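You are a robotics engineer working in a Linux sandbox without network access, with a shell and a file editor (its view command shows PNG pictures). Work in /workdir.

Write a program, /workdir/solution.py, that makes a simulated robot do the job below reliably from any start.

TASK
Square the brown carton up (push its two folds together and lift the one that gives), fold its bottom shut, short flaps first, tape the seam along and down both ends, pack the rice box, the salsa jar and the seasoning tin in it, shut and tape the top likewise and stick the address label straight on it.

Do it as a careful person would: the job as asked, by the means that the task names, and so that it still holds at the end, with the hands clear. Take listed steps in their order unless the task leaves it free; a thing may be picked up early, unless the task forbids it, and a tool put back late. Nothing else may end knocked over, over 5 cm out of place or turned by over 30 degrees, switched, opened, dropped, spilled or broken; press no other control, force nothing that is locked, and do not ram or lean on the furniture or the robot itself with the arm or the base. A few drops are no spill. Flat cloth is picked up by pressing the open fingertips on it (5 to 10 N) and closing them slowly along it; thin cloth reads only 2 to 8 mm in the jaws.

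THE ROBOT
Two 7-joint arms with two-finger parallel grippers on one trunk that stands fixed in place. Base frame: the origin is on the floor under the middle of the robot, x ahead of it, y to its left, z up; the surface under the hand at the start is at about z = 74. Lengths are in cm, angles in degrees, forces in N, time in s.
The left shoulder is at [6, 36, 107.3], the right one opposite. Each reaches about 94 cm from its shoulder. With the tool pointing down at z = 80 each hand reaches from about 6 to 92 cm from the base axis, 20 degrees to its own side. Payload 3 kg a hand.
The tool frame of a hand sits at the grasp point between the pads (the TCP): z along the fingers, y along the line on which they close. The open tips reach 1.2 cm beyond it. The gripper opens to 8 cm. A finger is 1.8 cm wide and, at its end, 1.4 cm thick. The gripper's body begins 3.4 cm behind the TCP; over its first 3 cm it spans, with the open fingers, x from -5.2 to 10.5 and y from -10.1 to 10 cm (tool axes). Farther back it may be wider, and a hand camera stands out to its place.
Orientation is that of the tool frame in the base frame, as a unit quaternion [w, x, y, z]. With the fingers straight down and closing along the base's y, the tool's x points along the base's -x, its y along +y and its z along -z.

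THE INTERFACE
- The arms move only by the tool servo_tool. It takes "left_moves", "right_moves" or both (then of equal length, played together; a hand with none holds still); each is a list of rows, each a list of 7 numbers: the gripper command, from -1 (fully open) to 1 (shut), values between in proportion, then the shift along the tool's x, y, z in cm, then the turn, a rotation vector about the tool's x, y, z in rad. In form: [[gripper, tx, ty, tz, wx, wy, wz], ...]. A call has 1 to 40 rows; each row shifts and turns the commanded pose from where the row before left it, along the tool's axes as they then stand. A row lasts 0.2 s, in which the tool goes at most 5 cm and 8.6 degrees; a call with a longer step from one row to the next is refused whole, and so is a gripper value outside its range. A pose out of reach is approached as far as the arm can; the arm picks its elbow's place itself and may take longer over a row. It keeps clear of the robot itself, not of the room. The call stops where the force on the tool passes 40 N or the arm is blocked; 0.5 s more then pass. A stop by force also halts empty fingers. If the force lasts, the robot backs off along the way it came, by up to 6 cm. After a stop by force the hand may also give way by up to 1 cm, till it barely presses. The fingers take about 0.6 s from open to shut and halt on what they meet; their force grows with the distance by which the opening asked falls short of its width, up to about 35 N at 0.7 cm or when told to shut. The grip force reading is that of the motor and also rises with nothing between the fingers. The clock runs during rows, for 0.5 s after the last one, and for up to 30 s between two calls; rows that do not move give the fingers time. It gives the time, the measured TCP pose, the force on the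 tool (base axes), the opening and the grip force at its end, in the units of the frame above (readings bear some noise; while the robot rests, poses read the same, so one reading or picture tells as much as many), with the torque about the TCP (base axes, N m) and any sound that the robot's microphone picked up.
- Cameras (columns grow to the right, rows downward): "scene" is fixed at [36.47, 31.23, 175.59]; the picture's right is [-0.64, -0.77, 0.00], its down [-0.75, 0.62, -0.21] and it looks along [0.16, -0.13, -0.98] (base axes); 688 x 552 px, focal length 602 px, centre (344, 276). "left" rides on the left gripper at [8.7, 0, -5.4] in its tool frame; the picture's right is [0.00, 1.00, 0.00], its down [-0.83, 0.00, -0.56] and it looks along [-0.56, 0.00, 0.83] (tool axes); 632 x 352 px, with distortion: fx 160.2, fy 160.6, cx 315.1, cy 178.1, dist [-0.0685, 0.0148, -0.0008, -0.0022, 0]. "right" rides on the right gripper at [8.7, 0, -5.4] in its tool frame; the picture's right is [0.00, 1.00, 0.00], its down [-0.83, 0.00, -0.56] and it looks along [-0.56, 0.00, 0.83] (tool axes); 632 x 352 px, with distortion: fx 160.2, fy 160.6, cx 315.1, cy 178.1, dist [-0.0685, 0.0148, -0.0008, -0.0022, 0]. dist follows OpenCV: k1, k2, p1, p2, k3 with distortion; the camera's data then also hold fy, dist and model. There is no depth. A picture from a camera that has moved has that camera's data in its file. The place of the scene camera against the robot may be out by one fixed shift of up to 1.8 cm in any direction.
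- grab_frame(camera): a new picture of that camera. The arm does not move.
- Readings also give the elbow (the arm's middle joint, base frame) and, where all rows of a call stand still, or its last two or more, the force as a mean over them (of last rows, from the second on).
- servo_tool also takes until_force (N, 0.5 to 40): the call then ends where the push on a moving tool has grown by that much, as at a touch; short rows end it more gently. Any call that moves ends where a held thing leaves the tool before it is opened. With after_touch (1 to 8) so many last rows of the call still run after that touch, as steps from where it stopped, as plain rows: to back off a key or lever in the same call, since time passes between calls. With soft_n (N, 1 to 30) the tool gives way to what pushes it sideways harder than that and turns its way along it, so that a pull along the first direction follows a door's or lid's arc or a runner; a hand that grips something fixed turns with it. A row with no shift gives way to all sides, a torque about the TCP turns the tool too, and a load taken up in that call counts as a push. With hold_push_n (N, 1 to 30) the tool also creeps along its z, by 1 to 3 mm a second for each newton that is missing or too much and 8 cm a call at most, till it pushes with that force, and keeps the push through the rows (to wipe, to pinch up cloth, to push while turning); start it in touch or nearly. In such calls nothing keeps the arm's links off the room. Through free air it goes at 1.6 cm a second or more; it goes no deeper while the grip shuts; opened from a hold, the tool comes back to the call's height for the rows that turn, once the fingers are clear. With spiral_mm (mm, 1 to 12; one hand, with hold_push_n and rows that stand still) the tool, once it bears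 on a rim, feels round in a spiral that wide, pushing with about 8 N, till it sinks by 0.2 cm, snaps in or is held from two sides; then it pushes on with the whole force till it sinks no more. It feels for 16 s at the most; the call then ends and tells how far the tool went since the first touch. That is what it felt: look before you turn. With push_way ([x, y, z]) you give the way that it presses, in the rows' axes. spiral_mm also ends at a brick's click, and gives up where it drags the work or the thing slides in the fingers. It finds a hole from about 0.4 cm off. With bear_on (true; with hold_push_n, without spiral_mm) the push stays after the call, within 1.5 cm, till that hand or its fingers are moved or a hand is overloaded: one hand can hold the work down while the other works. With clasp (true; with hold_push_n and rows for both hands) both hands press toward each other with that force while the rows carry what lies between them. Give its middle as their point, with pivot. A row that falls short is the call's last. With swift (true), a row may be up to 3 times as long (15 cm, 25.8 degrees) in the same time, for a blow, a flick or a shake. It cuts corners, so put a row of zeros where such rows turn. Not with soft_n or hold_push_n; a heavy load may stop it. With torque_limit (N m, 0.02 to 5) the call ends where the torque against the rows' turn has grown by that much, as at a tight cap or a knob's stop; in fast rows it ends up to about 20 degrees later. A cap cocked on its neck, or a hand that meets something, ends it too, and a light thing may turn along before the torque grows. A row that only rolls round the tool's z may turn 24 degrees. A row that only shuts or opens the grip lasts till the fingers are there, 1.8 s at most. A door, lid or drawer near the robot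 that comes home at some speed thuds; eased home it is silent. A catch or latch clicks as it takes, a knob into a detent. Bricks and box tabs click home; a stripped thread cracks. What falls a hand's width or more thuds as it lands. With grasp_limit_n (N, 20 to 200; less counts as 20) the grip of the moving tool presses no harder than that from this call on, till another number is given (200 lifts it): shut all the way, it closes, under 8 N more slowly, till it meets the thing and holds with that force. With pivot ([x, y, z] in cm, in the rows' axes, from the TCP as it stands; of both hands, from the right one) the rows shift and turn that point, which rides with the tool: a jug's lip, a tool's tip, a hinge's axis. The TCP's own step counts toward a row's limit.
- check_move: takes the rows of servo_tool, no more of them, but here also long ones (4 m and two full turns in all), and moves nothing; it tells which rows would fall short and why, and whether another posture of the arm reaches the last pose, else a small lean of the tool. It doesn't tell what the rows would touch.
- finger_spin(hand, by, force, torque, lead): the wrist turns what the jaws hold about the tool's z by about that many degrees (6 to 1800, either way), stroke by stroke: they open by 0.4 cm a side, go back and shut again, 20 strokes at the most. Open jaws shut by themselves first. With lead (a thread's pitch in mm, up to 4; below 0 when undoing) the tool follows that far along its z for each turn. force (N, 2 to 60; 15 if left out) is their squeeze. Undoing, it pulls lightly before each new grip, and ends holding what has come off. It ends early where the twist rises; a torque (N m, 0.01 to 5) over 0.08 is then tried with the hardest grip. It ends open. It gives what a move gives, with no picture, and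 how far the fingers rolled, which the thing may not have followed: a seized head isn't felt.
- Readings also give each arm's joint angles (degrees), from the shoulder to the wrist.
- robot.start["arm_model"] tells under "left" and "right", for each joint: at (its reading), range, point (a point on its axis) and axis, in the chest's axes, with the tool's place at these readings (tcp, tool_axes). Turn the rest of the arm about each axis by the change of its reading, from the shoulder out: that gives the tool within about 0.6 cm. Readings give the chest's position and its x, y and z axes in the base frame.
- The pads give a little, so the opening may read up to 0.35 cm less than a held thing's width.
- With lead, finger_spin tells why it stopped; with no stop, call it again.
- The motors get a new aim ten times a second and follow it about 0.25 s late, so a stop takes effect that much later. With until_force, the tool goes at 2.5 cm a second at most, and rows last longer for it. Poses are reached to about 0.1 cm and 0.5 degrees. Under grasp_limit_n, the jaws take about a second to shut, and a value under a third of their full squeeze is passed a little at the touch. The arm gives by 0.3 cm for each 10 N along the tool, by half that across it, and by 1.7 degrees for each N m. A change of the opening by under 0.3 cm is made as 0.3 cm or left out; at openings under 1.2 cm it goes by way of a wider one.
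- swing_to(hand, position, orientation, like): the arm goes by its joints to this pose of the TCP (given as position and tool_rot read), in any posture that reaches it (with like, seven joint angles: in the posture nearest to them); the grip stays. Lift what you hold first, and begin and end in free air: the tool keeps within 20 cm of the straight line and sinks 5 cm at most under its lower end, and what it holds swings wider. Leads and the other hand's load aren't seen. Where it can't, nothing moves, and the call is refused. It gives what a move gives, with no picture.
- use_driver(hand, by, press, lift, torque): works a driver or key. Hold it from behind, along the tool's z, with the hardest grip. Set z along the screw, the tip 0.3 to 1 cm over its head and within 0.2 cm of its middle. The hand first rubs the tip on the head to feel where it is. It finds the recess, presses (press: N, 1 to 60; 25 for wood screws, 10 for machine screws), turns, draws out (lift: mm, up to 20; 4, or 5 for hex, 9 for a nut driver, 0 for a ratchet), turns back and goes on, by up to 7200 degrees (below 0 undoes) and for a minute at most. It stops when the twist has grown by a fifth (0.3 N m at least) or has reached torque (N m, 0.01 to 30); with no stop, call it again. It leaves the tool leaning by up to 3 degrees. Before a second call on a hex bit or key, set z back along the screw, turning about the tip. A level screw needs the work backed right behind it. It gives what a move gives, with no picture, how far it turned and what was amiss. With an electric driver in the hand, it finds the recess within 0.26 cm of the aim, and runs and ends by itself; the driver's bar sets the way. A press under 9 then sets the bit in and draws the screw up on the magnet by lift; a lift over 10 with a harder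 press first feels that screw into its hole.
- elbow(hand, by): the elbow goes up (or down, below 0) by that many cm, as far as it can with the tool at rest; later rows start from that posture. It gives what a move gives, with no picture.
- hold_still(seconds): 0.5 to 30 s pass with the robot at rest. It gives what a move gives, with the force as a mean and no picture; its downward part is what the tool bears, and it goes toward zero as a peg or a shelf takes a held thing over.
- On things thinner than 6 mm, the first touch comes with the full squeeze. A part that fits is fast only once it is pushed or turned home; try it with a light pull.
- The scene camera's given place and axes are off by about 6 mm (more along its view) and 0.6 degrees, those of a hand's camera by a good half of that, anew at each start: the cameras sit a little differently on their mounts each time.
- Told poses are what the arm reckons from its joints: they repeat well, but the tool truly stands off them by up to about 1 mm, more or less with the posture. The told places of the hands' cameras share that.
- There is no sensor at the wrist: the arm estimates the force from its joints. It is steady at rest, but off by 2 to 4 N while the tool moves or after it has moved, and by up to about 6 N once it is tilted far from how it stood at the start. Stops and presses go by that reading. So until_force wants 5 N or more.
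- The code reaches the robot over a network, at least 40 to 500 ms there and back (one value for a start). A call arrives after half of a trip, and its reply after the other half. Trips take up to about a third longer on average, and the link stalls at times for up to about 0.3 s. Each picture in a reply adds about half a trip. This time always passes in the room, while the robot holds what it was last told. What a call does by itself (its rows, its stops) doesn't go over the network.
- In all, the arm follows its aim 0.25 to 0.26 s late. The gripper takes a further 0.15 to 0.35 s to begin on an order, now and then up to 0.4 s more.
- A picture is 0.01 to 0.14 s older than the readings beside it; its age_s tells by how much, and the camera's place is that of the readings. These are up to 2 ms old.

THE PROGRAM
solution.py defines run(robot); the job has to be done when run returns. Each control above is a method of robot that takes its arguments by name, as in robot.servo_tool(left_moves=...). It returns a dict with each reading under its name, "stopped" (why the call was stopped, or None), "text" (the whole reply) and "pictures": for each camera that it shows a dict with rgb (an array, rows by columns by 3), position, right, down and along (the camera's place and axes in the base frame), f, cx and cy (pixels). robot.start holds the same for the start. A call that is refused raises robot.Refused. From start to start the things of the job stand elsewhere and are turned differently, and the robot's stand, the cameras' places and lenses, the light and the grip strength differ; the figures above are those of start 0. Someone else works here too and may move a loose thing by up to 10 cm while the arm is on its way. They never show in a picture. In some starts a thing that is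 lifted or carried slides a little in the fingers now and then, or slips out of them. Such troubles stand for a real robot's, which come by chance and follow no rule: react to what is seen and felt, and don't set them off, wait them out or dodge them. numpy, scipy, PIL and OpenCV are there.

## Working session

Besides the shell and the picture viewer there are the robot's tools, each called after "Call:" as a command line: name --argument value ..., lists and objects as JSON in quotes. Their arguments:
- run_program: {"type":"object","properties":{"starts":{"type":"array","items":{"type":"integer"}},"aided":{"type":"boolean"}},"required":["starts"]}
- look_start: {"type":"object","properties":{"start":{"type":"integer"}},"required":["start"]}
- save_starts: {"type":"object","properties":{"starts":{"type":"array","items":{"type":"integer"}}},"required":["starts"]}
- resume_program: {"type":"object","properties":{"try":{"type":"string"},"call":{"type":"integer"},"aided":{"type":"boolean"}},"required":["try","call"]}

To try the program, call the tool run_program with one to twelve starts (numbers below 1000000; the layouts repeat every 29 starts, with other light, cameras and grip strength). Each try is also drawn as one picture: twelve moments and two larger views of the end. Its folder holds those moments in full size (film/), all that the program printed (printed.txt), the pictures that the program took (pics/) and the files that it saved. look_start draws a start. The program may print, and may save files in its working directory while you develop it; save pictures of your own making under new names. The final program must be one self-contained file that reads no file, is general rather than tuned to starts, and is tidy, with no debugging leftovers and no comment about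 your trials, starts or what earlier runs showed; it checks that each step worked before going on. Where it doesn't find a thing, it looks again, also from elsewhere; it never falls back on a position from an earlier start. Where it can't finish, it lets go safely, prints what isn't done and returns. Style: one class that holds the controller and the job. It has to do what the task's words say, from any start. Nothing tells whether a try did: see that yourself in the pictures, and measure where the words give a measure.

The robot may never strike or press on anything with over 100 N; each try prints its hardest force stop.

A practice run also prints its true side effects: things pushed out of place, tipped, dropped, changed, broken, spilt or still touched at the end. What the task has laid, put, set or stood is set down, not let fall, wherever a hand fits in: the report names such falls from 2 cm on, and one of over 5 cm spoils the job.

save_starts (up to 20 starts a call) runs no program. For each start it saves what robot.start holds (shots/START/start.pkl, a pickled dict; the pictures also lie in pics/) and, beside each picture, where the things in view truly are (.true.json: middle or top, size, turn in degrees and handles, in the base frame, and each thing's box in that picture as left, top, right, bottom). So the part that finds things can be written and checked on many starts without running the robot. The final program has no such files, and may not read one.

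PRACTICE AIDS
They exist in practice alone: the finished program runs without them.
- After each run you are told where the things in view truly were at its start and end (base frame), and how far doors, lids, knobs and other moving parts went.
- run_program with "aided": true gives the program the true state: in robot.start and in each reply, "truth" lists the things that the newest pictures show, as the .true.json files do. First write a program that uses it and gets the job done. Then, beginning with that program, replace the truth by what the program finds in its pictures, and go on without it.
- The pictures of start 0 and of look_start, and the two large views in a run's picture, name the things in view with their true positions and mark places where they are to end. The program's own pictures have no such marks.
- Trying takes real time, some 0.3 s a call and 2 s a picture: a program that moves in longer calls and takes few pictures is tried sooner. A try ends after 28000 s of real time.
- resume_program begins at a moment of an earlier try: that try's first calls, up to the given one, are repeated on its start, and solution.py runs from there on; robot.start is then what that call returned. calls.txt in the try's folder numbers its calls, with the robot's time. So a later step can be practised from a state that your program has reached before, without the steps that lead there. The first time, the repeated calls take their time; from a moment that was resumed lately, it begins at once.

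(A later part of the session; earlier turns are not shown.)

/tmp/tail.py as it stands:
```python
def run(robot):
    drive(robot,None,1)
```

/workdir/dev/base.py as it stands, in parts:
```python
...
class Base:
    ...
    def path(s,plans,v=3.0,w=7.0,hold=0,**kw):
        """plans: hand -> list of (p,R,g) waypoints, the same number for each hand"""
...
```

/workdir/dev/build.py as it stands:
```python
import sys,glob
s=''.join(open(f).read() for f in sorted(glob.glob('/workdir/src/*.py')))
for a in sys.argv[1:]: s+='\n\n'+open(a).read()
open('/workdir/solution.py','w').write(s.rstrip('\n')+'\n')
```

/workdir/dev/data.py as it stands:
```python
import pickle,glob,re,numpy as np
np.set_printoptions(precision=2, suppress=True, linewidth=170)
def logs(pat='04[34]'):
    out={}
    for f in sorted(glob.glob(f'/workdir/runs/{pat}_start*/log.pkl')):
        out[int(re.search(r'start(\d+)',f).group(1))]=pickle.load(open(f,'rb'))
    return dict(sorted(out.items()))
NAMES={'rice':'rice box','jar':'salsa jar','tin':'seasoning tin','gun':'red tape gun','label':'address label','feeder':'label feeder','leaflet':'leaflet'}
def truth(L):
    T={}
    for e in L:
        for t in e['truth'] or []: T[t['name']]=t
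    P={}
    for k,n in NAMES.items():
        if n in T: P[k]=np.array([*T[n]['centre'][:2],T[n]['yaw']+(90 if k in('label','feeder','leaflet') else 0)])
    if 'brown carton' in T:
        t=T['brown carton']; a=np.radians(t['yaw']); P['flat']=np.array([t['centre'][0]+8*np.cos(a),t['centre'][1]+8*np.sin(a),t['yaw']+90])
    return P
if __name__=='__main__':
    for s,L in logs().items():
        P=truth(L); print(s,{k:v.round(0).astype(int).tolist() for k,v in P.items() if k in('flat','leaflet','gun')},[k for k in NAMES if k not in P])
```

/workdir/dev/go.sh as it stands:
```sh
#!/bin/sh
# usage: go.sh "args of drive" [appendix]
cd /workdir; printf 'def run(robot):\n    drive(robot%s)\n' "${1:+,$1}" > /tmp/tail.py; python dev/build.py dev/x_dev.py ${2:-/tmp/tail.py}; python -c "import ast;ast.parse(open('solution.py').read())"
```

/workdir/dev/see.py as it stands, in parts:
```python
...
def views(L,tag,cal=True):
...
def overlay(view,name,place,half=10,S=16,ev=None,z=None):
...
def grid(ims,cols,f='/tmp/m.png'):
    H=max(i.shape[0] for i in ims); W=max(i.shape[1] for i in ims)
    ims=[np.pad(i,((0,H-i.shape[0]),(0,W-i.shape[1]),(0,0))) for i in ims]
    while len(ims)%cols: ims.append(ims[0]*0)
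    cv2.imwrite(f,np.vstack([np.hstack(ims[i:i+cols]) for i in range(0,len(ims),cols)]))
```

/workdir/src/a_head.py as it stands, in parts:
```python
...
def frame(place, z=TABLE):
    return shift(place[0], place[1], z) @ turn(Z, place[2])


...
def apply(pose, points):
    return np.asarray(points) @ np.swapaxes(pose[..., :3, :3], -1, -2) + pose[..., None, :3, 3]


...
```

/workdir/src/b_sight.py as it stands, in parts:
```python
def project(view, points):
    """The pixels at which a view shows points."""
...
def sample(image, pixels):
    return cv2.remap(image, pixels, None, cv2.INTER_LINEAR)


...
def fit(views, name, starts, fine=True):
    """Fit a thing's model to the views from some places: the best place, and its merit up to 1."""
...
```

```bash
cd /workdir; ls runs | tail -20; for d in runs/047*; do echo $d; cat $d/log.txt; done; cat dev/off.py dev/see.py dev/t_plan.py
```

```text
043_start15
043_start2
044_start0
044_start10
044_start12
044_start14
044_start28
044_start3
044_start4
044_start5
044_start6
044_start7
044_start8
044_start9
045_start3
046_start0
046_start11
047_start0
047_start22
047_start28
runs/047_start0
[0 t0] STEP 0 find the things
[10 t24]   see flat [46.5 16.   0. ] 0.91 moved [-0.1  0.   0.3] 
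[10 t24] {'carton': array([46.5, 16. ,  0. ]), 'leaflet': array([88. , 16. , -0.2]), 'gun': array([ 50.4, -17.9,  10.1]), 'label': array([57. , 53.2,  0. ]), 'rice': array([39.5, 56.9, 18.3]), 'jar': array([36.1, -9.6,  0. ]), 'tin': array([43.1, 47.8, 88.5])}
[10 t24] STEP 1 square the carton up
[10 t24]   chose [array([46.5, 16. ,  0. ]), 12, None] 1s
[12 t34]      mv l [46.4 37.2 77.5] F[-0.2 -2.1 -1. ] w4.01 r [46.5 -5.2 77.4] F[ 0.1 -1.6  0.7] w4.01
[13 t36]      mv l [46.5 37.2 75.5] F[-0.5 -1.8  0.7] w4.01 r [46.4 -5.2 75.5] F[-1.8 -1.1  0. ] w4.01
[14 t38]      mv l [46.5 36.1 75.6] F[-0.8 26.5  3.5] w4.01 r [46.5 -4.3 75.4] F[ -0.7 -27.8   7.4] w4.01
[15 t42]      mv l [46.5 35.3 82.6] F[ 0.6  2.1 -2.8] w4.01 r [46.4 -2.6 82.7] F[-1.1 -4.1 -2. ] w4.01
[16 t49]      mv l [46.5 38.1 93.3] F[-1.2  5.5 -0.8] w4.01 r [46.4 18.9 89.8] F[-1.  -2.9 -0.1] w4.01
[17 t58]      mv l [46.5 38.1 93.3] F[-0.6  5.4 -1.1] w4.01 r [46.4 18.9 89.8] F[-0.9 -3.3  0.1] w4.01
[18 t64]      mv l [46.6 27.  97.6] F[-2.4  5.3 14.8] w4.01 r [46.6  6.5 76. ] F[ 0.8 -8.9  2.7] w4.01
[19 t68]      mv l [46.5 32.7 97.1] F[-0.6 -2.6 -1.5] w4.01 r [46.5  4.8 75.9] F[0.2 1.1 1.7] w4.01
[20 t70]      mv l [ 46.5  35.8 100. ] F[-0.5 -0.7 -0.8] w4.01 r [46.4  3.8 89.8] F[ 0.8  1.4 -0.9] w4.01
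[24 t75]   see tall [46.8 18.4  0. ] 0.70 moved [0.3 2.4 0. ] [46.6, 25.5, 85.8] yaw -90.0 tilt 83 baW97 leW83
[24 t75] END real 79
runs/047_start22
[0 t0] STEP 0 find the things
[10 t22]   see flat [56.4 10.6  0.5] 0.90 moved [0.1 0.  0.6] 
[10 t22] {'carton': array([56.4, 10.6,  0.5]), 'leaflet': array([98. , 11.1,  0. ]), 'gun': array([ 60.4, -23.2,  10.4]), 'label': array([66.9, 47.9, -0.1]), 'rice': array([ 45.4,  45. , 129.7]), 'jar': array([ 45.9, -15.1,   0. ]), 'tin': array([64.5, 37.7, 83.3])}
[10 t22] STEP 1 square the carton up
[10 t22]   chose [array([56.4, 10.6,  0.5]), 12, None] 1s
[12 t31]      mv l [56.1 31.7 77.5] F[-1.4 -0.6 -1.4] w4.0 r [ 56.6 -10.7  77.5] F[-1.7  0.1  0.9] w4.0
[13 t32]      mv l [56.1 31.7 75.4] F[-1.5 -1.   1. ] w4.0 r [ 56.6 -10.7  75.5] F[-1.  -2.3  0.1] w4.0
[14 t34]      mv l [56.2 30.7 75.5] F[-2.9 23.3  3. ] w4.03 r [56.7 -9.8 75.5] F[ -2.7 -23.    6.3] w4.0
[15 t38]      mv l [56.2 29.9 82.5] F[-0.2  1.9 -1.9] w4.0 r [56.6 -8.1 82.7] F[-0.9 -3.4 -0.3] w4.0
[16 t46]      mv l [56.2 32.6 93.2] F[-1.9  5.1  0.6] w4.0 r [56.5 13.4 89.9] F[ 0.  -6.3 -0.4] w4.0
[17 t54]      mv l [56.2 32.6 93.2] F[-1.7  4.9  0.5] w4.0 r [56.5 13.4 89.9] F[-0.2 -6.2 -0.3] w4.0
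[18 t60]      mv l [56.4 21.6 97.5] F[-1.   4.9 16.7] w4.0 r [56.6  0.9 76. ] F[ -0.8 -12.2   2.9] w4.0
[19 t64]      mv l [56.2 27.2 97. ] F[-1.7 -1.2  0.3] w4.0 r [56.5 -0.6 75.9] F[-0.1  1.4  0.3] w4.0
[20 t66]      mv l [ 56.1  30.3 100. ] F[-2.  -0.2 -0.6] w4.0 r [56.5 -1.7 89.8] F[-0.1  0.6  0.5] w4.0
[24 t71]   see tall [56.5 13.9  0. ] 0.69 moved [ 0.1  3.4 -0.5] [56.6, 20.8, 85.5] yaw -89.0 tilt 77 baW103 leW77
[24 t71] END real 71
runs/047_start28
[0 t0] STEP 0 find the things
[10 t23]   see flat [51.3 15.6  0.3] 0.90 moved [-0.1 -0.   0.3] [51.5, 24.0, 74.2] yaw -90.0 tilt 0 baW178 leW2
[10 t23] {'carton': array([51.3, 15.6,  0.3]), 'leaflet': array([92.9, 15.9, -0. ]), 'gun': array([ 55.3, -18. ,  10. ]), 'label': array([61.8, 52.9,  0.4]), 'rice': array([ 50.5,  58.2, 131.2]), 'jar': array([40.9, -9.8,  0. ]), 'tin': array([ 64.9,  42.8, 156.9])}
[10 t23] STEP 1 square the carton up
[10 t23]   chose [array([51.3, 15.6,  0.3]), 12, None] 1s
[12 t33]      mv l [51.2 36.8 77.5] F[ 0.7 -1.   0.4] w4.0 r [51.4 -5.7 77.5] F[0.2 2.3 0.5] w4.0
[13 t35]      mv l [51.2 36.8 75.5] F[ 0.9 -0.5 -0.3] w4.0 r [51.4 -5.7 75.5] F[0.2 2.7 0. ] w4.0
[14 t37]      mv l [51.2 35.8 75.6] F[-0.2 24.9  3.2] w4.02 r [51.5 -4.7 75.4] F[ -1.3 -22.2   6.8] w4.02
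[15 t41]      mv l [51.2 35.  82.5] F[ 0.5  2.8 -1.3] w4.0 r [51.5 -3.1 82.7] F[-1.  -2.  -0.1] w4.0
[16 t49]      mv l [51.2 37.7 93.2] F[ 1.1  4.6 -0.6] w4.0 r [51.4 18.5 89.8] F[ 0.4 -2.5  0.2] w4.0
[17 t57]      mv l [51.2 37.7 93.2] F[ 1.   4.5 -0.8] w4.0 r [51.4 18.5 89.8] F[ 0.4 -2.6  0. ] w4.0
[18 t64]      mv l [51.4 26.6 97.5] F[-0.6  4.4 16. ] w4.0 r [51.5  6.1 75.9] F[ 1.4 -6.4  2.7] w4.0
[19 t67]      mv l [51.3 32.3 97. ] F[ 0.9 -0.5 -0.6] w4.0 r [51.3  4.4 75.9] F[1.  1.9 1.4] w4.0
[20 t69]      mv l [ 51.2  35.3 100. ] F[ 0.2 -1.6 -0.9] w4.0 r [51.3  3.4 89.8] F[0.8 1.7 1.1] w4.0
[24 t74]   see tall [51.6 17.2  0. ] 0.79 moved [ 0.3  1.6 -0.3] [51.6, 24.9, 85.8] yaw -90.0 tilt 85 baW95 leW85
[24 t74]   see jar [36.5 -0.9  0. ] 0.31 moved [-4.4  8.9  0. ] err [-4.51, 8.87] 0.0
[24 t74] END real 73
import sys,glob; sys.path.insert(0,'/workdir/dev')
from data import *
exec(''.join(open(f).read() for f in sorted(glob.glob('/workdir/src/*.py'))))
from lay import things
class R: 
    class Refused(Exception): pass
    def __init__(s,i): s.start=pickle.load(open(f'/workdir/shots/{i}/start.pkl','rb'))
def layouts():
    D=logs(); out={}
    REL={'back wall':(0,-8),'back bottom flap':(-9.1,-8),'left bottom flap':(-8.8,11.5),'left wall':(0,11.5),'front bottom flap':(-9.1,8),'back top flap':(9.1,-8)}
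    for i in range(29):
        T=things(i); P=truth([dict(truth=list(T.values()))]+D.get(i,[]))
        if 'flat' not in P:
            yaw=T['brown carton inside']['yaw']+90
            n=[n for n in REL if 'brown carton '+n in T][0]
            P['flat']=np.array([*(np.array(T['brown carton '+n]['centre'][:2])-apply(turn(Z,yaw),[(*REL[n],0)])[0,:2]),yaw])
        f=P['flat']; a=f[2] if abs(f[2])<45 else 0
        P.setdefault('leaflet',np.array([f[0]+(41.4 if f[2]==0 else 34)*cos(a),f[1]+34*sin(a),a]) if i!=15 else np.array([83,-56,-38.]))
        P.setdefault('gun',np.array([P['jar'][0]+17,P['jar'][1]-12,5.]))
        P.pop('feeder',None)
        out[i]=P
    return out
import sys; sys.path.insert(0,'/workdir/dev')
from data import *
for f in ('a_head','a_models','b_sight'): exec(open(f'/workdir/src/{f}.py').read())
def views(L,tag,cal=True):
    out=[]
    for e in L:
        if e['tag']==tag and e['cam']!='scene':
            h=e['cam']; T=e['pose'][h]
            f=[x for x in L if x['cam']==h][0]
            if 'err' not in f: f['err']=mount_error(f['pic'],f['pose'][h])
            out.append(prepare_view(make_view(e['pic'],T[:3,:3]@f['err']*cal),np.r_[e['balls']['left'],e['balls']['right']]))
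    return out
def overlay(view,name,place,half=10,S=16,ev=None,z=None):
    model=MODELS[name]; z=z or TABLE+max(p[:,2].max() for _,p in model)
    c=np.concatenate(outlines(view,model,place,z)); c=(c.min(0)+c.max(0))/2
    xs,ys=np.meshgrid(c[0]+np.arange(-half,half,1/S),c[1]+np.arange(-half,half,1/S))
    px=project(view,np.dstack([xs,ys,np.full_like(xs,z)])); rgb=sample(view['rgb'],px); seen=sample(view['seen'],px)
    im=np.uint8(np.clip(rgb[:,:,::-1]*120*(.6+.4*seen[...,None]),0,255))
    if ev: im=np.uint8(127+127*evidence(rgb,ev)*seen)[...,None].repeat(3,2)
    im=np.ascontiguousarray(im)
    for o in outlines(view,model,place,z): cv2.polylines(im,[cv2.convexHull(np.int32((o-c+half)*S*16))],True,(255,255,0),1,shift=4)
    return im[::-1]
def grid(ims,cols,f='/tmp/m.png'):
    H=max(i.shape[0] for i in ims); W=max(i.shape[1] for i in ims)
    ims=[np.pad(i,((0,H-i.shape[0]),(0,W-i.shape[1]),(0,0))) for i in ims]
    while len(ims)%cols: ims.append(ims[0]*0)
    cv2.imwrite(f,np.vstack([np.hstack(ims[i:i+cols]) for i in range(0,len(ims),cols)]))
import sys,time; sys.path.insert(0,'/workdir/dev')
from off import *
from multiprocessing import Pool
LAY=layouts()
class Done(Exception): pass
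class P(Packer):
    def __init__(s,i):
        super().__init__(R(i)); s.log=[]; s.places={('carton' if k=='flat' else k):v.copy() for k,v in LAY[i].items()}
        pts=[apply(frame(p),q) for n,p in s.places.items() for _,q in MODELS['flat' if n=='carton' else n]]
        s.table=ConvexHull(np.concatenate(pts)[:,:2]).equations
    def carry(s,script,end): s.places['carton']=np.array(end)
    def inspect(s,*a): pass
    def perform(s,*a): pass
    def park(s,*a): raise Done
    def choose(s,o):
        t=time.time()
        try: c=super().choose(o)
        except RuntimeError: s.log.append(f'NONE {time.time()-t:.0f}s'); raise
        s.log.append((' '.join(str(x.round(0).astype(int)) if isinstance(x,np.ndarray) and x.ndim==1 else '' if isinstance(x,np.ndarray) else str(x) for x in c) if isinstance(c,tuple) else str(c.round(0).astype(int)))+f' {time.time()-t:.0f}s'); return c
def job(i):
    s=P(i)
    for st,f in(('flat',s.square),('tall',s.upturn),('bottom taped',s.turn_over),('on its side',s.turn_over)):
        s.state=st
        try: f()
        except RuntimeError:
            if st=='flat' and abs(s.places['carton'][2])>45: s.places['carton'][2]=0
    s.state='spread'
    for n in GOODS:
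        try: s.pack(n)
        except (Done,RuntimeError): del s.places[n]
    return i,LAY[i]['flat'].round(0).astype(int),' | '.join(s.log)
if __name__=='__main__':
    for r in Pool(2).imap(job,[int(a) for a in sys.argv[1:]] or range(29)): print(*r,flush=True)
```

```bash
cd /workdir; dev/go.sh ""; tail -3 solution.py
```

```text
def run(robot):
    drive(robot)
```

Call:
run_program --starts '[0,22,3]' --aided true

```text
start 0: the program ran to its end; ended at 169 s after 64 calls; force stops 0; side effects: none; picture: runs/048_start0/film.png
truly, at the start (base frame, cm): rice box middle [39.5, 56.7, 77.6], turned 18.0 degrees; brown carton inside top [42.0, 24.0, 82.3], turned -90.0 degrees; salsa jar middle [36.0, -9.8, 77.5], turned -90.0 degrees; seasoning tin middle [43.1, 47.5, 77.7], turned 86.0 degrees; address label middle [57.0, 53.0, 81.5], turned -90.0 degrees; brown carton back top flap middle [55.6, 8.0, 75.1], turned to 0.0 degrees (shut 90.0, open 0.0); brown carton back wall middle [46.5, 8.0, 75.1], turned to 178.0 degrees (shut 90.0, open 0.0); brown carton back bottom flap middle [37.4, 8.0, 75.1], turned to 0.0 degrees (shut 90.0, open 0.0); red tape gun middle [50.4, -18.1, 76.9], turned 10.0 degrees; label feeder middle [59.6, 53.0, 77.7], turned -90.0 degrees; brown carton front top flap middle [55.6, 24.0, 74.2], turned to 0.0 degrees (shut 90.0, open 0.0); brown carton left top flap middle [55.2, 27.5, 74.8], turned to 0.0 degrees (shut 90.0, open 0.0); brown carton left bottom flap middle [37.7, 27.5, 74.8], turned to 0.0 degrees (shut 90.0, open 0.0); brown carton left wall middle [46.5, 27.5, 74.8], turned to 2.0 degrees (shut 90.0, open 0.0); brown carton front bottom flap middle [37.4, 24.0, 74.2], turned to 0.0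 degrees (shut 90.0, open 0.0); leaflet middle [87.9, 16.0, 87.3], turned -90.0 degrees
truly, at the end (base frame, cm): brown carton middle [45.1, 24.1, 87.1], turned 6.0 degrees; rice box middle [39.5, 56.7, 77.6], turned 18.0 degrees; brown carton inside top [45.9, 15.9, 82.7], turned 6.0 degrees; salsa jar middle [36.0, -9.8, 77.5], turned -90.0 degrees; seasoning tin middle [43.1, 47.5, 77.7], turned 86.0 degrees; address label middle [57.0, 53.0, 81.5], turned -90.0 degrees; brown carton front top flap middle [45.1, 24.1, 96.3], turned to 0.3 degrees (shut 90.0, open 0.0); brown carton back top flap middle [47.0, 7.9, 96.3], turned to 0.5 degrees (shut 90.0, open 0.0); brown carton left top flap middle [34.5, 14.7, 95.9], turned to 1.2 degrees (shut 90.0, open 0.0); brown carton right top flap middle [57.6, 17.2, 95.9], turned to 0.1 degrees (shut 90.0, open 0.0); brown carton back wall middle [47.0, 7.8, 87.1], turned to 90.8 degrees (shut 90.0, open 0.0); brown carton left wall middle [34.4, 14.7, 87.1], turned to 89.2 degrees (shut 90.0, open 0.0); brown carton right wall middle [57.6, 17.1, 87.1], turned to 89.2 degrees (shut 90.0, open 0.0); brown carton front bottom flap middle [45.1, 24.0, 78.0], turned to 1.4 degrees (shut 90.0, open 0.0); brown carton back bottom flap middle [46.9, 8.0, 78.0], turned to 2.0 degrees (shut 90.0, open 0.0); red tape gun middle [50.4, -18.1, 76.9], turned 10.0 degrees
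truly, parts that move: brown carton back top flap turns from 90 (shut) to 0 (open) degrees: 0 at the start, 0 to 0.7 on the way, 0.5 at the end; brown carton back wall turns from 90 (shut) to 0 (open) degrees: 178 at the start, 45 to 178 on the way, 90.8 at the end; brown carton back bottom flap turns from 90 (shut) to 0 (open) degrees: 0 at the start, 0 to 2.3 on the way, 2 at the end; brown carton front top flap turns from 90 (shut) to 0 (open) degrees: 0 at the start, 0 to 0.3 on the way, 0.3 at the end; brown carton left top flap turns from 90 (shut) to 0 (open) degrees: 0 at the start, 0 to 1.2 on the way, 1.2 at the end; brown carton left bottom flap turns from 90 (shut) to 0 (open) degrees: 0 at the start, 0 to 1.3 on the way, 1.3 at the end; brown carton left wall turns from 90 (shut) to 0 (open) degrees: 2 at the start, 2 to 135 on the way, 89.2 at the end; brown carton front bottom flap turns from 90 (shut) to 0 (open) degrees: 0 at the start, 0 to 2.1 on the way, 1.4 at the end
FAILED 2 stand it on its top RuntimeError('the carton is still tall')

start 22: the program ran to its end; ended at 83 s after 28 calls; force stops 1, the hardest at 40 N; side effects: parcel is still touched; parcel back is still touched; picture: runs/048_start22/film.png
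truly, at the start (base frame, cm): rice box middle [45.4, 45.2, 77.6], turned 130.0 degrees; brown carton inside top [52.0, 19.0, 82.3], turned -90.0 degrees; salsa jar middle [46.0, -14.8, 77.5], turned -90.0 degrees; seasoning tin middle [64.6, 37.7, 77.7], turned -99.0 degrees; address label middle [67.0, 48.0, 81.5], turned -90.0 degrees; brown carton back wall middle [56.5, 3.0, 75.1], turned to 178.0 degrees (shut 90.0, open 0.0); brown carton back bottom flap middle [47.4, 3.0, 75.1], turned to 0.0 degrees (shut 90.0, open 0.0); brown carton back top flap middle [65.6, 3.0, 75.1], turned to 0.0 degrees (shut 90.0, open 0.0); brown carton left bottom flap middle [47.7, 22.5, 74.8], turned to 0.0 degrees (shut 90.0, open 0.0); red tape gun middle [60.4, -23.1, 76.9], turned 10.0 degrees; brown carton front bottom flap middle [47.4, 19.0, 74.2], turned to 0.0 degrees (shut 90.0, open 0.0); brown carton left wall middle [56.5, 22.5, 74.8], turned to 2.0 degrees (shut 90.0, open 0.0); brown carton front top flap middle [65.6, 19.0, 74.2], turned to 0.0 degrees (shut 90.0, open 0.0); brown carton left top flap middle [65.2, 22.5, 74.8], turned to 0.0 degrees (shut 90.0, open 0.0)
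truly, at the end (base frame, cm): brown carton middle [56.7, 22.0, 85.9], turned -90.0 degrees; rice box middle [45.4, 45.2, 77.6], turned 130.0 degrees; salsa jar middle [46.0, -14.8, 77.5], turned -90.0 degrees; seasoning tin middle [64.6, 37.7, 77.7], turned -99.0 degrees; address label middle [67.0, 48.0, 81.5], turned -90.0 degrees; brown carton back wall middle [57.1, 5.7, 85.9], turned to 91.3 degrees (shut 90.0, open 0.0); brown carton back bottom flap middle [48.0, 5.4, 85.9], turned to 0.0 degrees (shut 90.0, open 0.0); brown carton front bottom flap middle [47.6, 21.8, 85.9], turned to 0.0 degrees (shut 90.0, open 0.0); brown carton left wall middle [56.9, 14.1, 97.5], turned to 88.7 degrees (shut 90.0, open 0.0); brown carton back top flap middle [66.2, 5.9, 85.9], turned to 0.0 degrees (shut 90.0, open 0.0); brown carton front top flap middle [65.8, 22.2, 85.8], turned to 0.0 degrees (shut 90.0, open 0.0); brown carton left bottom flap middle [48.2, 13.9, 97.6], turned to 0.0 degrees (shut 90.0, open 0.0); brown carton left top flap middle [65.7, 14.3, 97.5], turned to 0.0 degrees (shut 90.0, open 0.0); brown carton right wall middle [56.9, 13.6, 74.2], turned to 88.7 degrees (shut 90.0, open 0.0); brown carton right bottom flap middle [48.2, 13.4, 74.2], turned to 0.3 degrees (shut 90.0, open 0.0); brown carton right top flap middle [65.6, 13.8, 74.2], turned to 0.1 degrees (shut 90.0, open 0.0)
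truly, parts that move: brown carton back wall turns from 90 (shut) to 0 (open) degrees: 178 at the start, 45 to 178 on the way, 91.3 at the end; brown carton back bottom flap turns from 90 (shut) to 0 (open) degrees: 0 at the start, 0 to 0 on the way, 0 at the end; brown carton back top flap turns from 90 (shut) to 0 (open) degrees: 0 at the start, 0 to 0 on the way, 0 at the end; brown carton left bottom flap turns from 90 (shut) to 0 (open) degrees: 0 at the start, 0 to 0 on the way, 0 at the end; brown carton front bottom flap turns from 90 (shut) to 0 (open) degrees: 0 at the start, 0 to 0 on the way, 0 at the end; brown carton left wall turns from 90 (shut) to 0 (open) degrees: 2 at the start, 2 to 135 on the way, 88.7 at the end; brown carton front top flap turns from 90 (shut) to 0 (open) degrees: 0 at the start, 0 to 0 on the way, 0 at the end; brown carton left top flap turns from 90 (shut) to 0 (open) degrees: 0 at the start, 0 to 0 on the way, 0 at the end
FAILED 2 stand it on its top RuntimeError('stopped in row 6 (right hand): the force on the tool passed its limit at 40 N (the readings are from after the stop); the commanded pose is now the measured one')

start 3: the program ran to its end; ended at 9 s after 7 calls; force stops 0; side effects: none; picture: runs/048_start3/film.png
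truly, at the start (base frame, cm): brown carton middle [71.5, 24.0, 74.2], turned -90.0 degrees; rice box middle [68.6, 59.7, 77.6], turned 41.0 degrees; brown carton inside top [67.0, 24.0, 82.3], turned -90.0 degrees; salsa jar middle [61.0, -9.8, 77.5], turned -90.0 degrees; seasoning tin middle [59.7, 42.1, 77.7], turned -154.0 degrees; address label middle [82.0, 53.0, 81.5], turned -90.0 degrees; tortilla warmer middle [13.5, 73.5, 77.0], turned 0.0 degrees; brown carton back bottom flap middle [62.4, 8.0, 75.1], turned to 0.0 degrees (shut 90.0, open 0.0); brown carton right bottom flap middle [62.8, 4.5, 74.5], turned to -0.0 degrees (shut 90.0, open 0.0); brown carton back wall middle [71.5, 8.0, 75.1], turned to 178.0 degrees (shut 90.0, open 0.0); handle holder middle [16.5, 91.0, 74.9], turned 0.0 degrees; brown carton back top flap middle [80.6, 8.0, 75.1], turned to 0.0 degrees (shut 90.0, open 0.0); brown carton front bottom flap middle [62.4, 24.0, 74.2], turned to 0.0 degrees (shut 90.0, open 0.0); warming stone middle [5.0, 93.5, 74.9], turned 90.0 degrees; red tape gun middle [75.4, -18.1, 76.9], turned 10.0 degrees; brown carton left bottom flap middle [62.8, 27.5, 74.8], turned to 0.0 degrees (shut 90.0, open 0.0)
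truly, at the end (base frame, cm): rice box middle [68.6, 59.7, 77.6], turned 41.0 degrees; brown carton inside top [67.0, 24.0, 82.3], turned -90.0 degrees; salsa jar middle [61.0, -9.8, 77.5], turned -90.0 degrees; seasoning tin middle [59.7, 42.1, 77.7], turned -154.0 degrees; address label middle [82.0, 53.0, 81.5], turned -90.0 degrees; brown carton left bottom flap middle [62.8, 27.5, 74.8], turned to 0.0 degrees (shut 90.0, open 0.0); brown carton front bottom flap middle [62.4, 24.0, 74.2], turned to 0.0 degrees (shut 90.0, open 0.0); brown carton left wall middle [71.5, 27.5, 74.8], turned to 2.0 degrees (shut 90.0, open 0.0); brown carton back bottom flap middle [62.4, 8.0, 75.1], turned to 0.0 degrees (shut 90.0, open 0.0); red tape gun middle [75.4, -18.1, 76.9], turned 10.0 degrees; brown carton left top flap middle [80.2, 27.5, 74.8], turned to 0.0 degrees (shut 90.0, open 0.0); brown carton front top flap middle [80.6, 24.0, 74.2], turned to 0.0 degrees (shut 90.0, open 0.0)
truly, parts that move: brown carton back bottom flap turns from 90 (shut) to 0 (open) degrees: 0 at the start, 0 to 0 on the way, 0 at the end; brown carton right bottom flap turns from 90 (shut) to 0 (open) degrees: -0 at the start, -0 to -0 on the way, -0 at the end; brown carton back wall turns from 90 (shut) to 0 (open) degrees: 178 at the start, 178 to 178 on the way, 178 at the end; brown carton back top flap turns from 90 (shut) to 0 (open) degrees: 0 at the start, 0 to 0 on the way, 0 at the end; brown carton front bottom flap turns from 90 (shut) to 0 (open) degrees: 0 at the start, 0 to 0 on the way, 0 at the end; brown carton left bottom flap turns from 90 (shut) to 0 (open) degrees: 0 at the start, 0 to 0 on the way, 0 at the end; brown carton left wall turns from 90 (shut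) to 0 (open) degrees: 2 at the start, 2 to 2 on the way, 2 at the end; brown carton left top flap turns from 90 (shut) to 0 (open) degrees: 0 at the start, 0 to 0 on the way, 0 at the end
FAILED 0 find the things RuntimeError('it is out of reach')
```

```bash
cd /workdir; for s in 0 22 3; do echo == $s; sed -n '/STEP 2/,$p' runs/048_start$s/log.txt | cut -c1-200; done; tail -20 runs/048_start3/log.txt
```

```text
== 0
[24 t74] STEP 2 stand it on its top
[24 t74]   chose [46. 16.  6.] 1s
[26 t82]      mv l [44.6 31.7 91.9] F[-1.1 -0.8  0.8] w8.0 r [44.6  4.7 91.7] F[ 0.1 -1.6  2. ] w8.0
[27 t84]      mv l [44.6 28.8 91.9] F[-1.2  0.8 -1.5] w8.0 r [44.5  7.8 91.7] F[-1.5  0.9  1.3] w8.0
[28 t86]      mv l [44.6 27.9 92. ] F[-2.9 17.6  3.9] w8.0 r [44.6  8.7 91.8] F[ -1.9 -19.9   4.3] w7.92
[29 t87]      mv l [44.7 27.9 93.3] F[-1.4 15.6 -2. ] w8.0 r [44.7  8.8 93.1] F[  0.1 -17.4   0.6] w7.94
[30 t93]      mv l [51.1 26.1 90.6] F[-3.1 12.6 -1.6] w8.0 r [53.1  7.1 90.4] F[  0.9 -14.1   2.8] w7.98
[31 t95]      mv l [51.1 26.1 89.2] F[-1.6 13.4  4.7] w8.0 r [53.2  7.1 89.2] F[  2.2 -14.6  10.9] w7.98
[32 t97]      mv l [50.6 29.5 89.2] F[-0.2 -1.8 -0.5] w8.0 r [53.3  3.6 89. ] F[-0.1 -1.1  2.4] w8.0
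[33 t98]      mv l [50.5 31.  97.2] F[-1.1  0.6 -1.1] w8.0 r [53.4  2.1 97. ] F[0.2 0.  1.1] w8.0
[37 t104]   see tall [47.5 16.4  8.3] 0.41 moved [1.5 0.4 2.3] [45.1, 24.1, 87.1] yaw -174.0 tilt 90 baT1 baW89 leW91 riW91
[37 t104]   chose [46. 16.  6.] 1s
[38 t111]      swing right [-11.   0.  34. 134. 100.  79. -45.] off 3.0
[40 t117]      mv l [43.6 29.4 92. ] F[-0.7 -0.8  1.8] w8.0 r [47.5  2.8 91.8] F[0.4 0.2 1.4] w8.0
[41 t118]      mv l [44.  26.5 92. ] F[-1.2  1.7 -0.3] w8.0 r [47.   5.7 91.8] F[-1.4 -1.3  1.4] w8.0
[42 t120]      mv l [44.3 25.5 92. ] F[-3.9 15.5  2.1] w8.0 r [47.   6.7 91.8] F[ -0.3 -14.3   5.4] w7.96
[43 t122]      mv l [44.3 25.4 93.4] F[-2.6 12.1 -0.5] w8.0 r [47.   6.7 93.2] F[  0.3 -13.3   1.1] w8.0
[44 t128]      mv l [51.1 26.1 90.6] F[-0.9 11.1  0.4] w8.0 r [53.1  7.1 90.5] F[  0.5 -12.9   1. ] w8.0
[45 t129]      mv l [51.1 26.  89.1] F[-1.2 11.9  0.3] w8.0 r [53.1  7.1 89. ] F[  0.6 -14.    2.2] w8.0
[46 t131]      mv l [50.7 29.5 89.2] F[-0.5 -2.2 -0.6] w8.0 r [53.4  3.6 89.1] F[-0.3 -0.1  1.8] w8.0
[47 t133]      mv l [50.5 31.  97.2] F[ 0.3  0.3 -1.6] w8.0 r [53.4  2.2 97.2] F[-0.4  0.   0.9] w8.0
[51 t138]   see tall [48.2 15.8  7.6] 0.80 moved [ 2.2 -0.2  1.6] [47.1, 23.9, 85.9] yaw -82.0 tilt 91 baB1 baW91 frB1 leB1 leT1 leW89 riW89
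[51 t138]   chose [46. 16.  6.] 1s
[53 t148]      mv l [44.5 28.8 92. ] F[-0.3 -0.8  1.4] w8.0 r [48.   2.1 91.8] F[-2.2 -0.8 -0.3] w8.0
[54 t149]      mv l [45.  25.8 92. ] F[-1.4  2.7  0.1] w8.0 r [47.6  5.1 91.9] F[-1.2 -1.9  1.2] w8.0
[55 t151]      mv l [45.2 24.9 92. ] F[-2.1 17.8  0.2] w7.98 r [47.7  6.  91.9] F[ -1.4 -16.8   4.4] w8.0
[56 t152]      mv l [45.2 24.9 93.4] F[-2.3 14.3 -1.6] w7.98 r [47.7  5.9 93.3] F[  0.1 -16.3   1.7] w8.0
[57 t158]      mv l [51.1 26.1 90.7] F[-1.8 13.1 -1.4] w8.0 r [53.1  7.  90.5] F[  1.7 -14.5   2.8] w8.0
[58 t160]      mv l [51.1 26.1 89.2] F[-3.  13.6  1.3] w8.0 r [53.2  7.  89.2] F[  3.6 -14.8   6.6] w8.0
[59 t162]      mv l [50.6 29.5 89.3] F[-0.8 -2.8  0.6] w8.0 r [53.3  3.6 89.2] F[ 0.7 -0.3  1.1] w8.0
[60 t164]      mv l [50.5 31.  97.3] F[-0.2 -1.3 -1.6] w8.0 r [53.5  2.1 97.1] F[-1.1 -1.3  2. ] w8.0
[64 t169]   see tall [47.5 16.8  7. ] 0.44 moved [1.5 0.8 1. ] [45.1, 24.1, 87.1] yaw 6.0 tilt 90 baB2 baW91 frB1 leB1 leT1 leW89 riW89
[64 t169] Traceback (most recent call last):
  File "solution.py", line 1245, in drive
    try: step()
         ~~~~^^
  File "solution.py", line 1169, in <lambda>
    ("stand it on its top", lambda: self.advance("tube", self.upturn)),
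                                    ~~~~~~~~~~~~^^^^^^^^^^^^^^^^^^^^^
  File "solution.py", line 1164, in advance
    raise RuntimeError(f"the carton is still {before}")
RuntimeError: the carton is still tall

[64 t169] END real 158
== 22
[24 t72] STEP 2 stand it on its top
[24 t72]   chose [50. 14.  0.] 1s
[26 t80]      mv l [54.4 27.5 91.8] F[-0.2  1.7  2.1] w8.0 r [54.8  0.5 91.7] F[-0.9 -1.1  2. ] w8.0
[27 t81]      mv l [54.5 24.5 91.9] F[-1.   3.   3.1] w8.0 r [54.9  3.3 91.8] F[-1.2 -6.2  2.3] w7.97
[28 t83]    >> [] stopped in row 6 (right hand): the force on the tool passed its limit at 40 N (the reading
[28 t83]      mv l [54.6 23.5 91.9] F[-1.1  2.   1.6] w8.0 r [55.1  4.3 91.8] F[ 0.3 -1.9  2.6] w8.0
[28 t83] Traceback (most recent call last):
  File "solution.py", line 1245, in drive
    try: step()
         ~~~~^^
  File "solution.py", line 1169, in <lambda>
    ("stand it on its top", lambda: self.advance("tube", self.upturn)),
                                    ~~~~~~~~~~~~^^^^^^^^^^^^^^^^^^^^^
  File "solution.py", line 1160, in advance
    step()
    ~~~~^^
  File "solution.py", line 1054, in upturn
    self.roll(1, [[tape, self.task(script), onward] for script in either_way(folding_bottom())])
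    ~~~~~~~~~^^^^^^^^^^^^^^^^^^^^^^^^^^^^^^^^^^^^^^^^^^^^^^^^^^^^^^^^^^^^^^^^^^^^^^^^^^^^^^^^^^^
  File "solution.py", line 1049, in roll
    self.carry(turning(start, end, quarter), end)
    ~~~~~~~~~~^^^^^^^^^^^^^^^^^^^^^^^^^^^^^^^^^^^
  File "solution.py", line 1015, in carry
    self.play(script[2:3])
    ~~~~~~~~~^^^^^^^^^^^^^
  File "solution.py", line 850, in play
    self.move({hand: way[1:] for hand, way in ways.items()}, step, 7, rest=2)
    ~~~~~~~~~^^^^^^^^^^^^^^^^^^^^^^^^^^^^^^^^^^^^^^^^^^^^^^^^^^^^^^^^^^^^^^^^
  File "solution.py", line 1223, in move
    try: return super().move(ways,*a,**k)
                ~~~~~~~~~~~~^^^^^^^^^^^^^
  File "solution.py", line 840, in move
    raise RuntimeError(stopped)
RuntimeError: stopped in row 6 (right hand): the force on the tool passed its limit at 40 N (the readings are from after the stop); the commanded pose is now the measured one

[28 t83] END real 80
== 3
[0 t0] STEP 0 find the things
[7 t8] Traceback (most recent call last):
  File "solution.py", line 1245, in drive
    try: step()
         ~~~~^^
  File "solution.py", line 921, in survey
    views = views[-2:] + self.look(centre * min(1, 68 / np.linalg.norm(centre)))
                         ~~~~~~~~~^^^^^^^^^^^^^^^^^^^^^^^^^^^^^^^^^^^^^^^^^^^^^^
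  File "solution.py", line 899, in look
    self.enter({hand: [above @ shift(-2.5, 20 * SIDE[hand]) @ turn(Y, 10) @ pointing(-Z, -X)] for hand in HANDS},
    ~~~~~~~~~~^^^^^^^^^^^^^^^^^^^^^^^^^^^^^^^^^^^^^^^^^^^^^^^^^^^^^^^^^^^^^^^^^^^^^^^^^^^^^^^^^^^^^^^^^^^^^^^^^^^
               self.obstacles())
               ^^^^^^^^^^^^^^^^^
  File "solution.py", line 877, in enter
    raise RuntimeError(refusal)
RuntimeError: it is out of reach

[7 t8] END real 24
```

View /workdir/runs/048_start0/film.png

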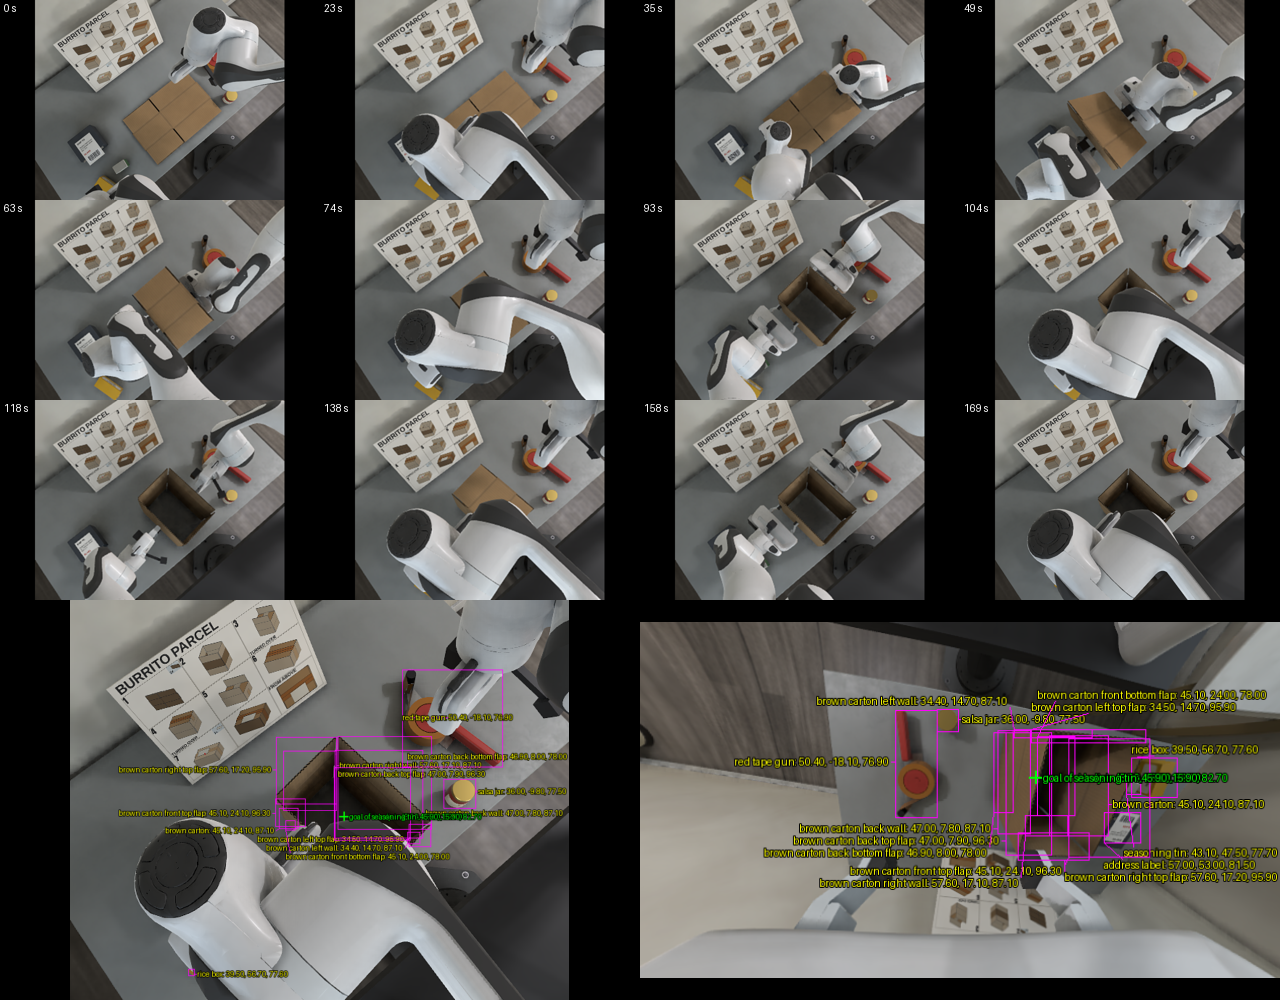

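```bash
cd /workdir; cat > dev/vw.py <<'E'
import sys,glob,pickle; sys.path.insert(0,'/workdir/dev')
from see import *
def load(run,n):
    d=pickle.load(open(f'/workdir/runs/{run}/v{n:03d}.pkl','rb')); v=d['view']; v['rgb']=np.float32(v['rgb']); v['seen']=np.float32(v['seen']); return d
def pair(run,n): return [load(run,k)['view'] for k in (n-1,n)]
def raw(v,gain=120): return np.uint8(np.clip(v['rgb'][:,:,::-1]*gain,0,255))
E
ls runs/048_start0/v*.pkl runs/048_start3/v*.pkl | xargs -n1 basename | tr '\n' ' '; cat > /tmp/a.py <<'E'
from vw import *
vs=pair('048_start0',37)
for m in('tall','tube'): print(m,fit(vs,m,[np.array([46,16,6.])]))
grid([overlay(v,'tube',(46,16,6),half=22,S=8,ev=e) for e in(None,'brown') for v in vs],4)
E
cd dev; OMP_NUM_THREADS=1 PYTHONPATH=. python /tmp/a.py
```

```text
v003.pkl v004.pkl v006.pkl v007.pkl v009.pkl v010.pkl v023.pkl v024.pkl v036.pkl v037.pkl v050.pkl v051.pkl v063.pkl v064.pkl v003.pkl v004.pkl v006.pkl v007.pkl Traceback (most recent call last):
  File "/tmp/a.py", line 1, in <module>
    from vw import *
  File "/workdir/dev/vw.py", line 2, in <module>
    from see import *
  File "/workdir/dev/see.py", line 3, in <module>
    for f in ('a_head','a_models','b_sight'): exec(open(f'/workdir/src/{f}.py').read())
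                                              ~~~~^^^^^^^^^^^^^^^^^^^^^^^^^^^^^^^^^^^^^
  File "<string>", line 10, in <module>
ModuleNotFoundError: No module named 'cv2'
```

View /tmp/m.png

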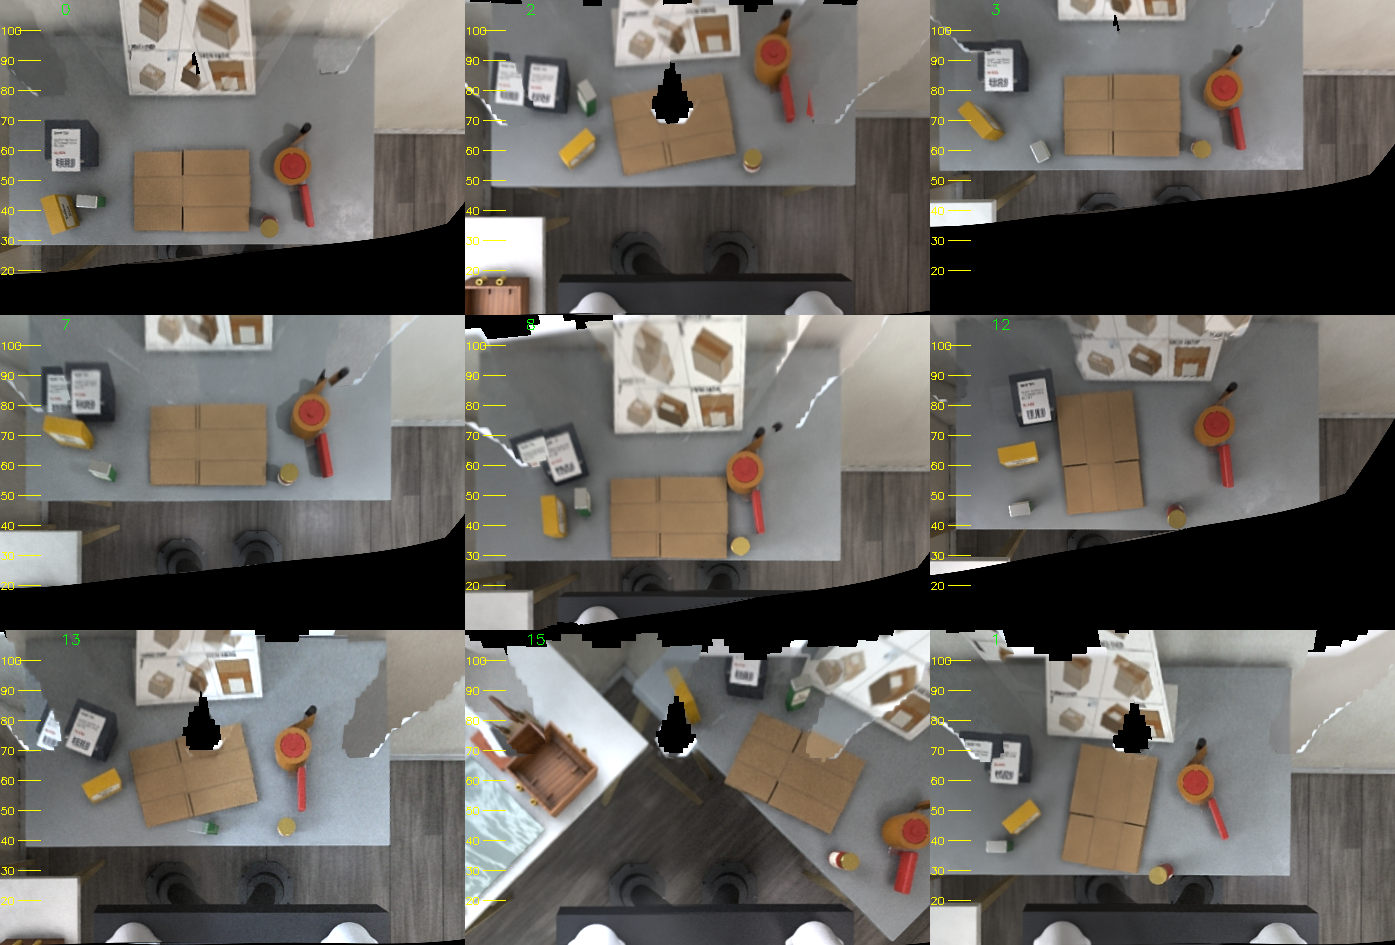

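```bash
cd /workdir; cat > dev/py <<'E'
#!/bin/sh
cd /workdir; OMP_NUM_THREADS=1 OPENBLAS_NUM_THREADS=1 PYTHONPATH=/workdir/dev:$PYTHONPATH exec timeout ${T:-550} python "$@"
E
chmod +x dev/py; dev/py /tmp/a.py
```

```text
tall (array([47.47, 16.44,  8.28]), np.float64(0.4053245279505712))
tube (array([46.16, 16.2 ,  6.18]), np.float64(0.40527625550638374))
```

View /tmp/m.png

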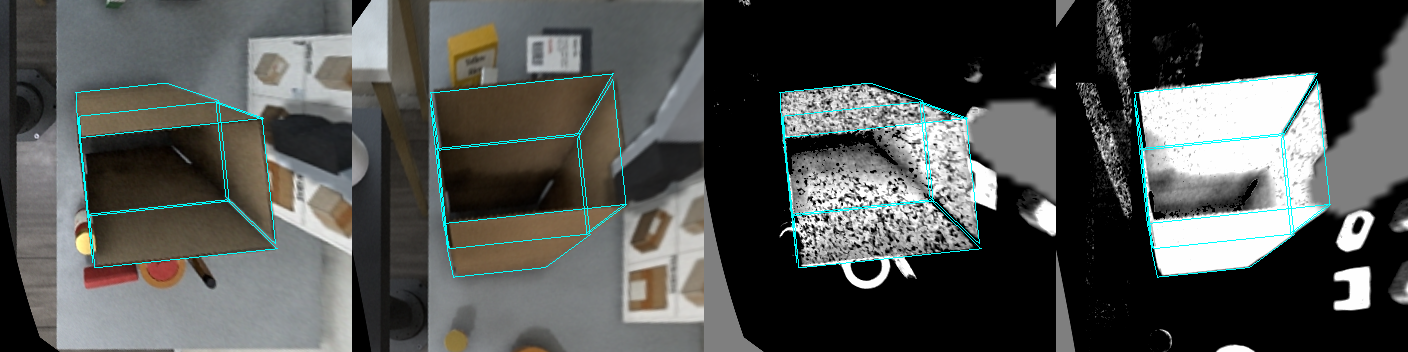

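```bash
cd /workdir; cat dev/data.py; cat > /tmp/a.py <<'E'
from vw import *
def hs(v,pts):
    c=sample(v['rgb'],project(v,pts)); s=sample(v['seen'],project(v,pts))>.9
    h=cv2.cvtColor(c,cv2.COLOR_RGB2HSV)[s]
    return (np.percentile(h[:,0],[5,50,95]).round(0),np.percentile(h[:,1],[5,50,95]).round(2),np.percentile(h[:,2],[50]).round(2)) if len(h) else None
D=logs()
for i,L in D.items():
    P=truth(L)
    if 'flat' not in P: continue
    xs,ys=np.meshgrid(np.arange(-11,11,.3),np.arange(-17,17,.3))
    pts=apply(frame(P['flat']),np.dstack([xs,ys,xs*0+.9]))
    tags=sorted({e['tag'] for e in L},key=str)
    vs=views(L,tags[-1])
    print(i,*[hs(v,pts) for v in vs],sep=' | ')
xs,ys=np.meshgrid(np.arange(-11,11,.3),np.arange(-6,6,.3))
for z in (1,26):
  for v in pair('048_start0',37): print(z,hs(v,apply(frame((46,16,6)),np.dstack([xs,ys,xs*0+z]))))
E
dev/py /tmp/a.py 2>&1 | sed 's/array//g; s/, dtype=float32//g; s/ //g'
```

```text
import pickle,glob,re,numpy as np
np.set_printoptions(precision=2, suppress=True, linewidth=170)
def logs(pat='04[34]'):
    out={}
    for f in sorted(glob.glob(f'/workdir/runs/{pat}_start*/log.pkl')):
        out[int(re.search(r'start(\d+)',f).group(1))]=pickle.load(open(f,'rb'))
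    return dict(sorted(out.items()))
NAMES={'rice':'rice box','jar':'salsa jar','tin':'seasoning tin','gun':'red tape gun','label':'address label','feeder':'label feeder','leaflet':'leaflet'}
def truth(L):
    T={}
    for e in L:
        for t in e['truth'] or []: T[t['name']]=t
    P={}
    for k,n in NAMES.items():
        if n in T: P[k]=np.array([*T[n]['centre'][:2],T[n]['yaw']+(90 if k in('label','feeder','leaflet') else 0)])
    if 'brown carton' in T:
        t=T['brown carton']; a=np.radians(t['yaw']); P['flat']=np.array([t['centre'][0]+8*np.cos(a),t['centre'][1]+8*np.sin(a),t['yaw']+90])
    return P
if __name__=='__main__':
    for s,L in logs().items():
        P=truth(L); print(s,{k:v.round(0).astype(int).tolist() for k,v in P.items() if k in('flat','leaflet','gun')},[k for k in NAMES if k not in P])
0|(([29.,31.,33.]),([0.41,0.43,0.45]),([1.16]))
1|(([28.,29.,30.]),([0.42,0.44,0.45]),([1.21]))
2|(([29.,30.,31.]),([0.4,0.42,0.43]),([1.22]))
3|(([29.,30.,31.]),([0.4,0.42,0.43]),([1.18]))
4|(([29.,30.,32.]),([0.42,0.44,0.46]),([1.07]))
5|(([29.,31.,42.]),([0.13,0.45,0.81]),([1.16]))
6|(([28.,30.,31.]),([0.4,0.42,0.44]),([1.18]))
7|(([28.,30.,32.]),([0.41,0.43,0.45]),([1.15]))
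8|(([28.,29.,30.]),([0.42,0.44,0.45]),([1.2]))
9|(([29.,30.,31.]),([0.41,0.43,0.44]),([1.1]))
10|(([28.,31.,34.]),([0.42,0.44,0.47]),([1.09]))
12|(([29.,30.,31.]),([0.43,0.44,0.45]),([0.99]))
13|(([29.,30.,32.]),([0.4,0.42,0.44]),([1.29]))
14|(([29.,30.,31.]),([0.43,0.45,0.46]),([0.94]))
15|(([30.,32.,34.]),([0.4,0.42,0.43]),([0.97]))
28|(([29.,30.,31.]),([0.42,0.44,0.45]),([1.14]))
1(([31.,37.,98.]),([0.06,0.31,0.34]),([0.93]))
1(([30.,31.,33.]),([0.39,0.44,0.46]),([0.97]))
26(([27.,35.,42.]),([0.28,0.36,0.66]),([0.48]))
26(([27.,32.,35.]),([0.35,0.45,0.7]),([0.58]))
```

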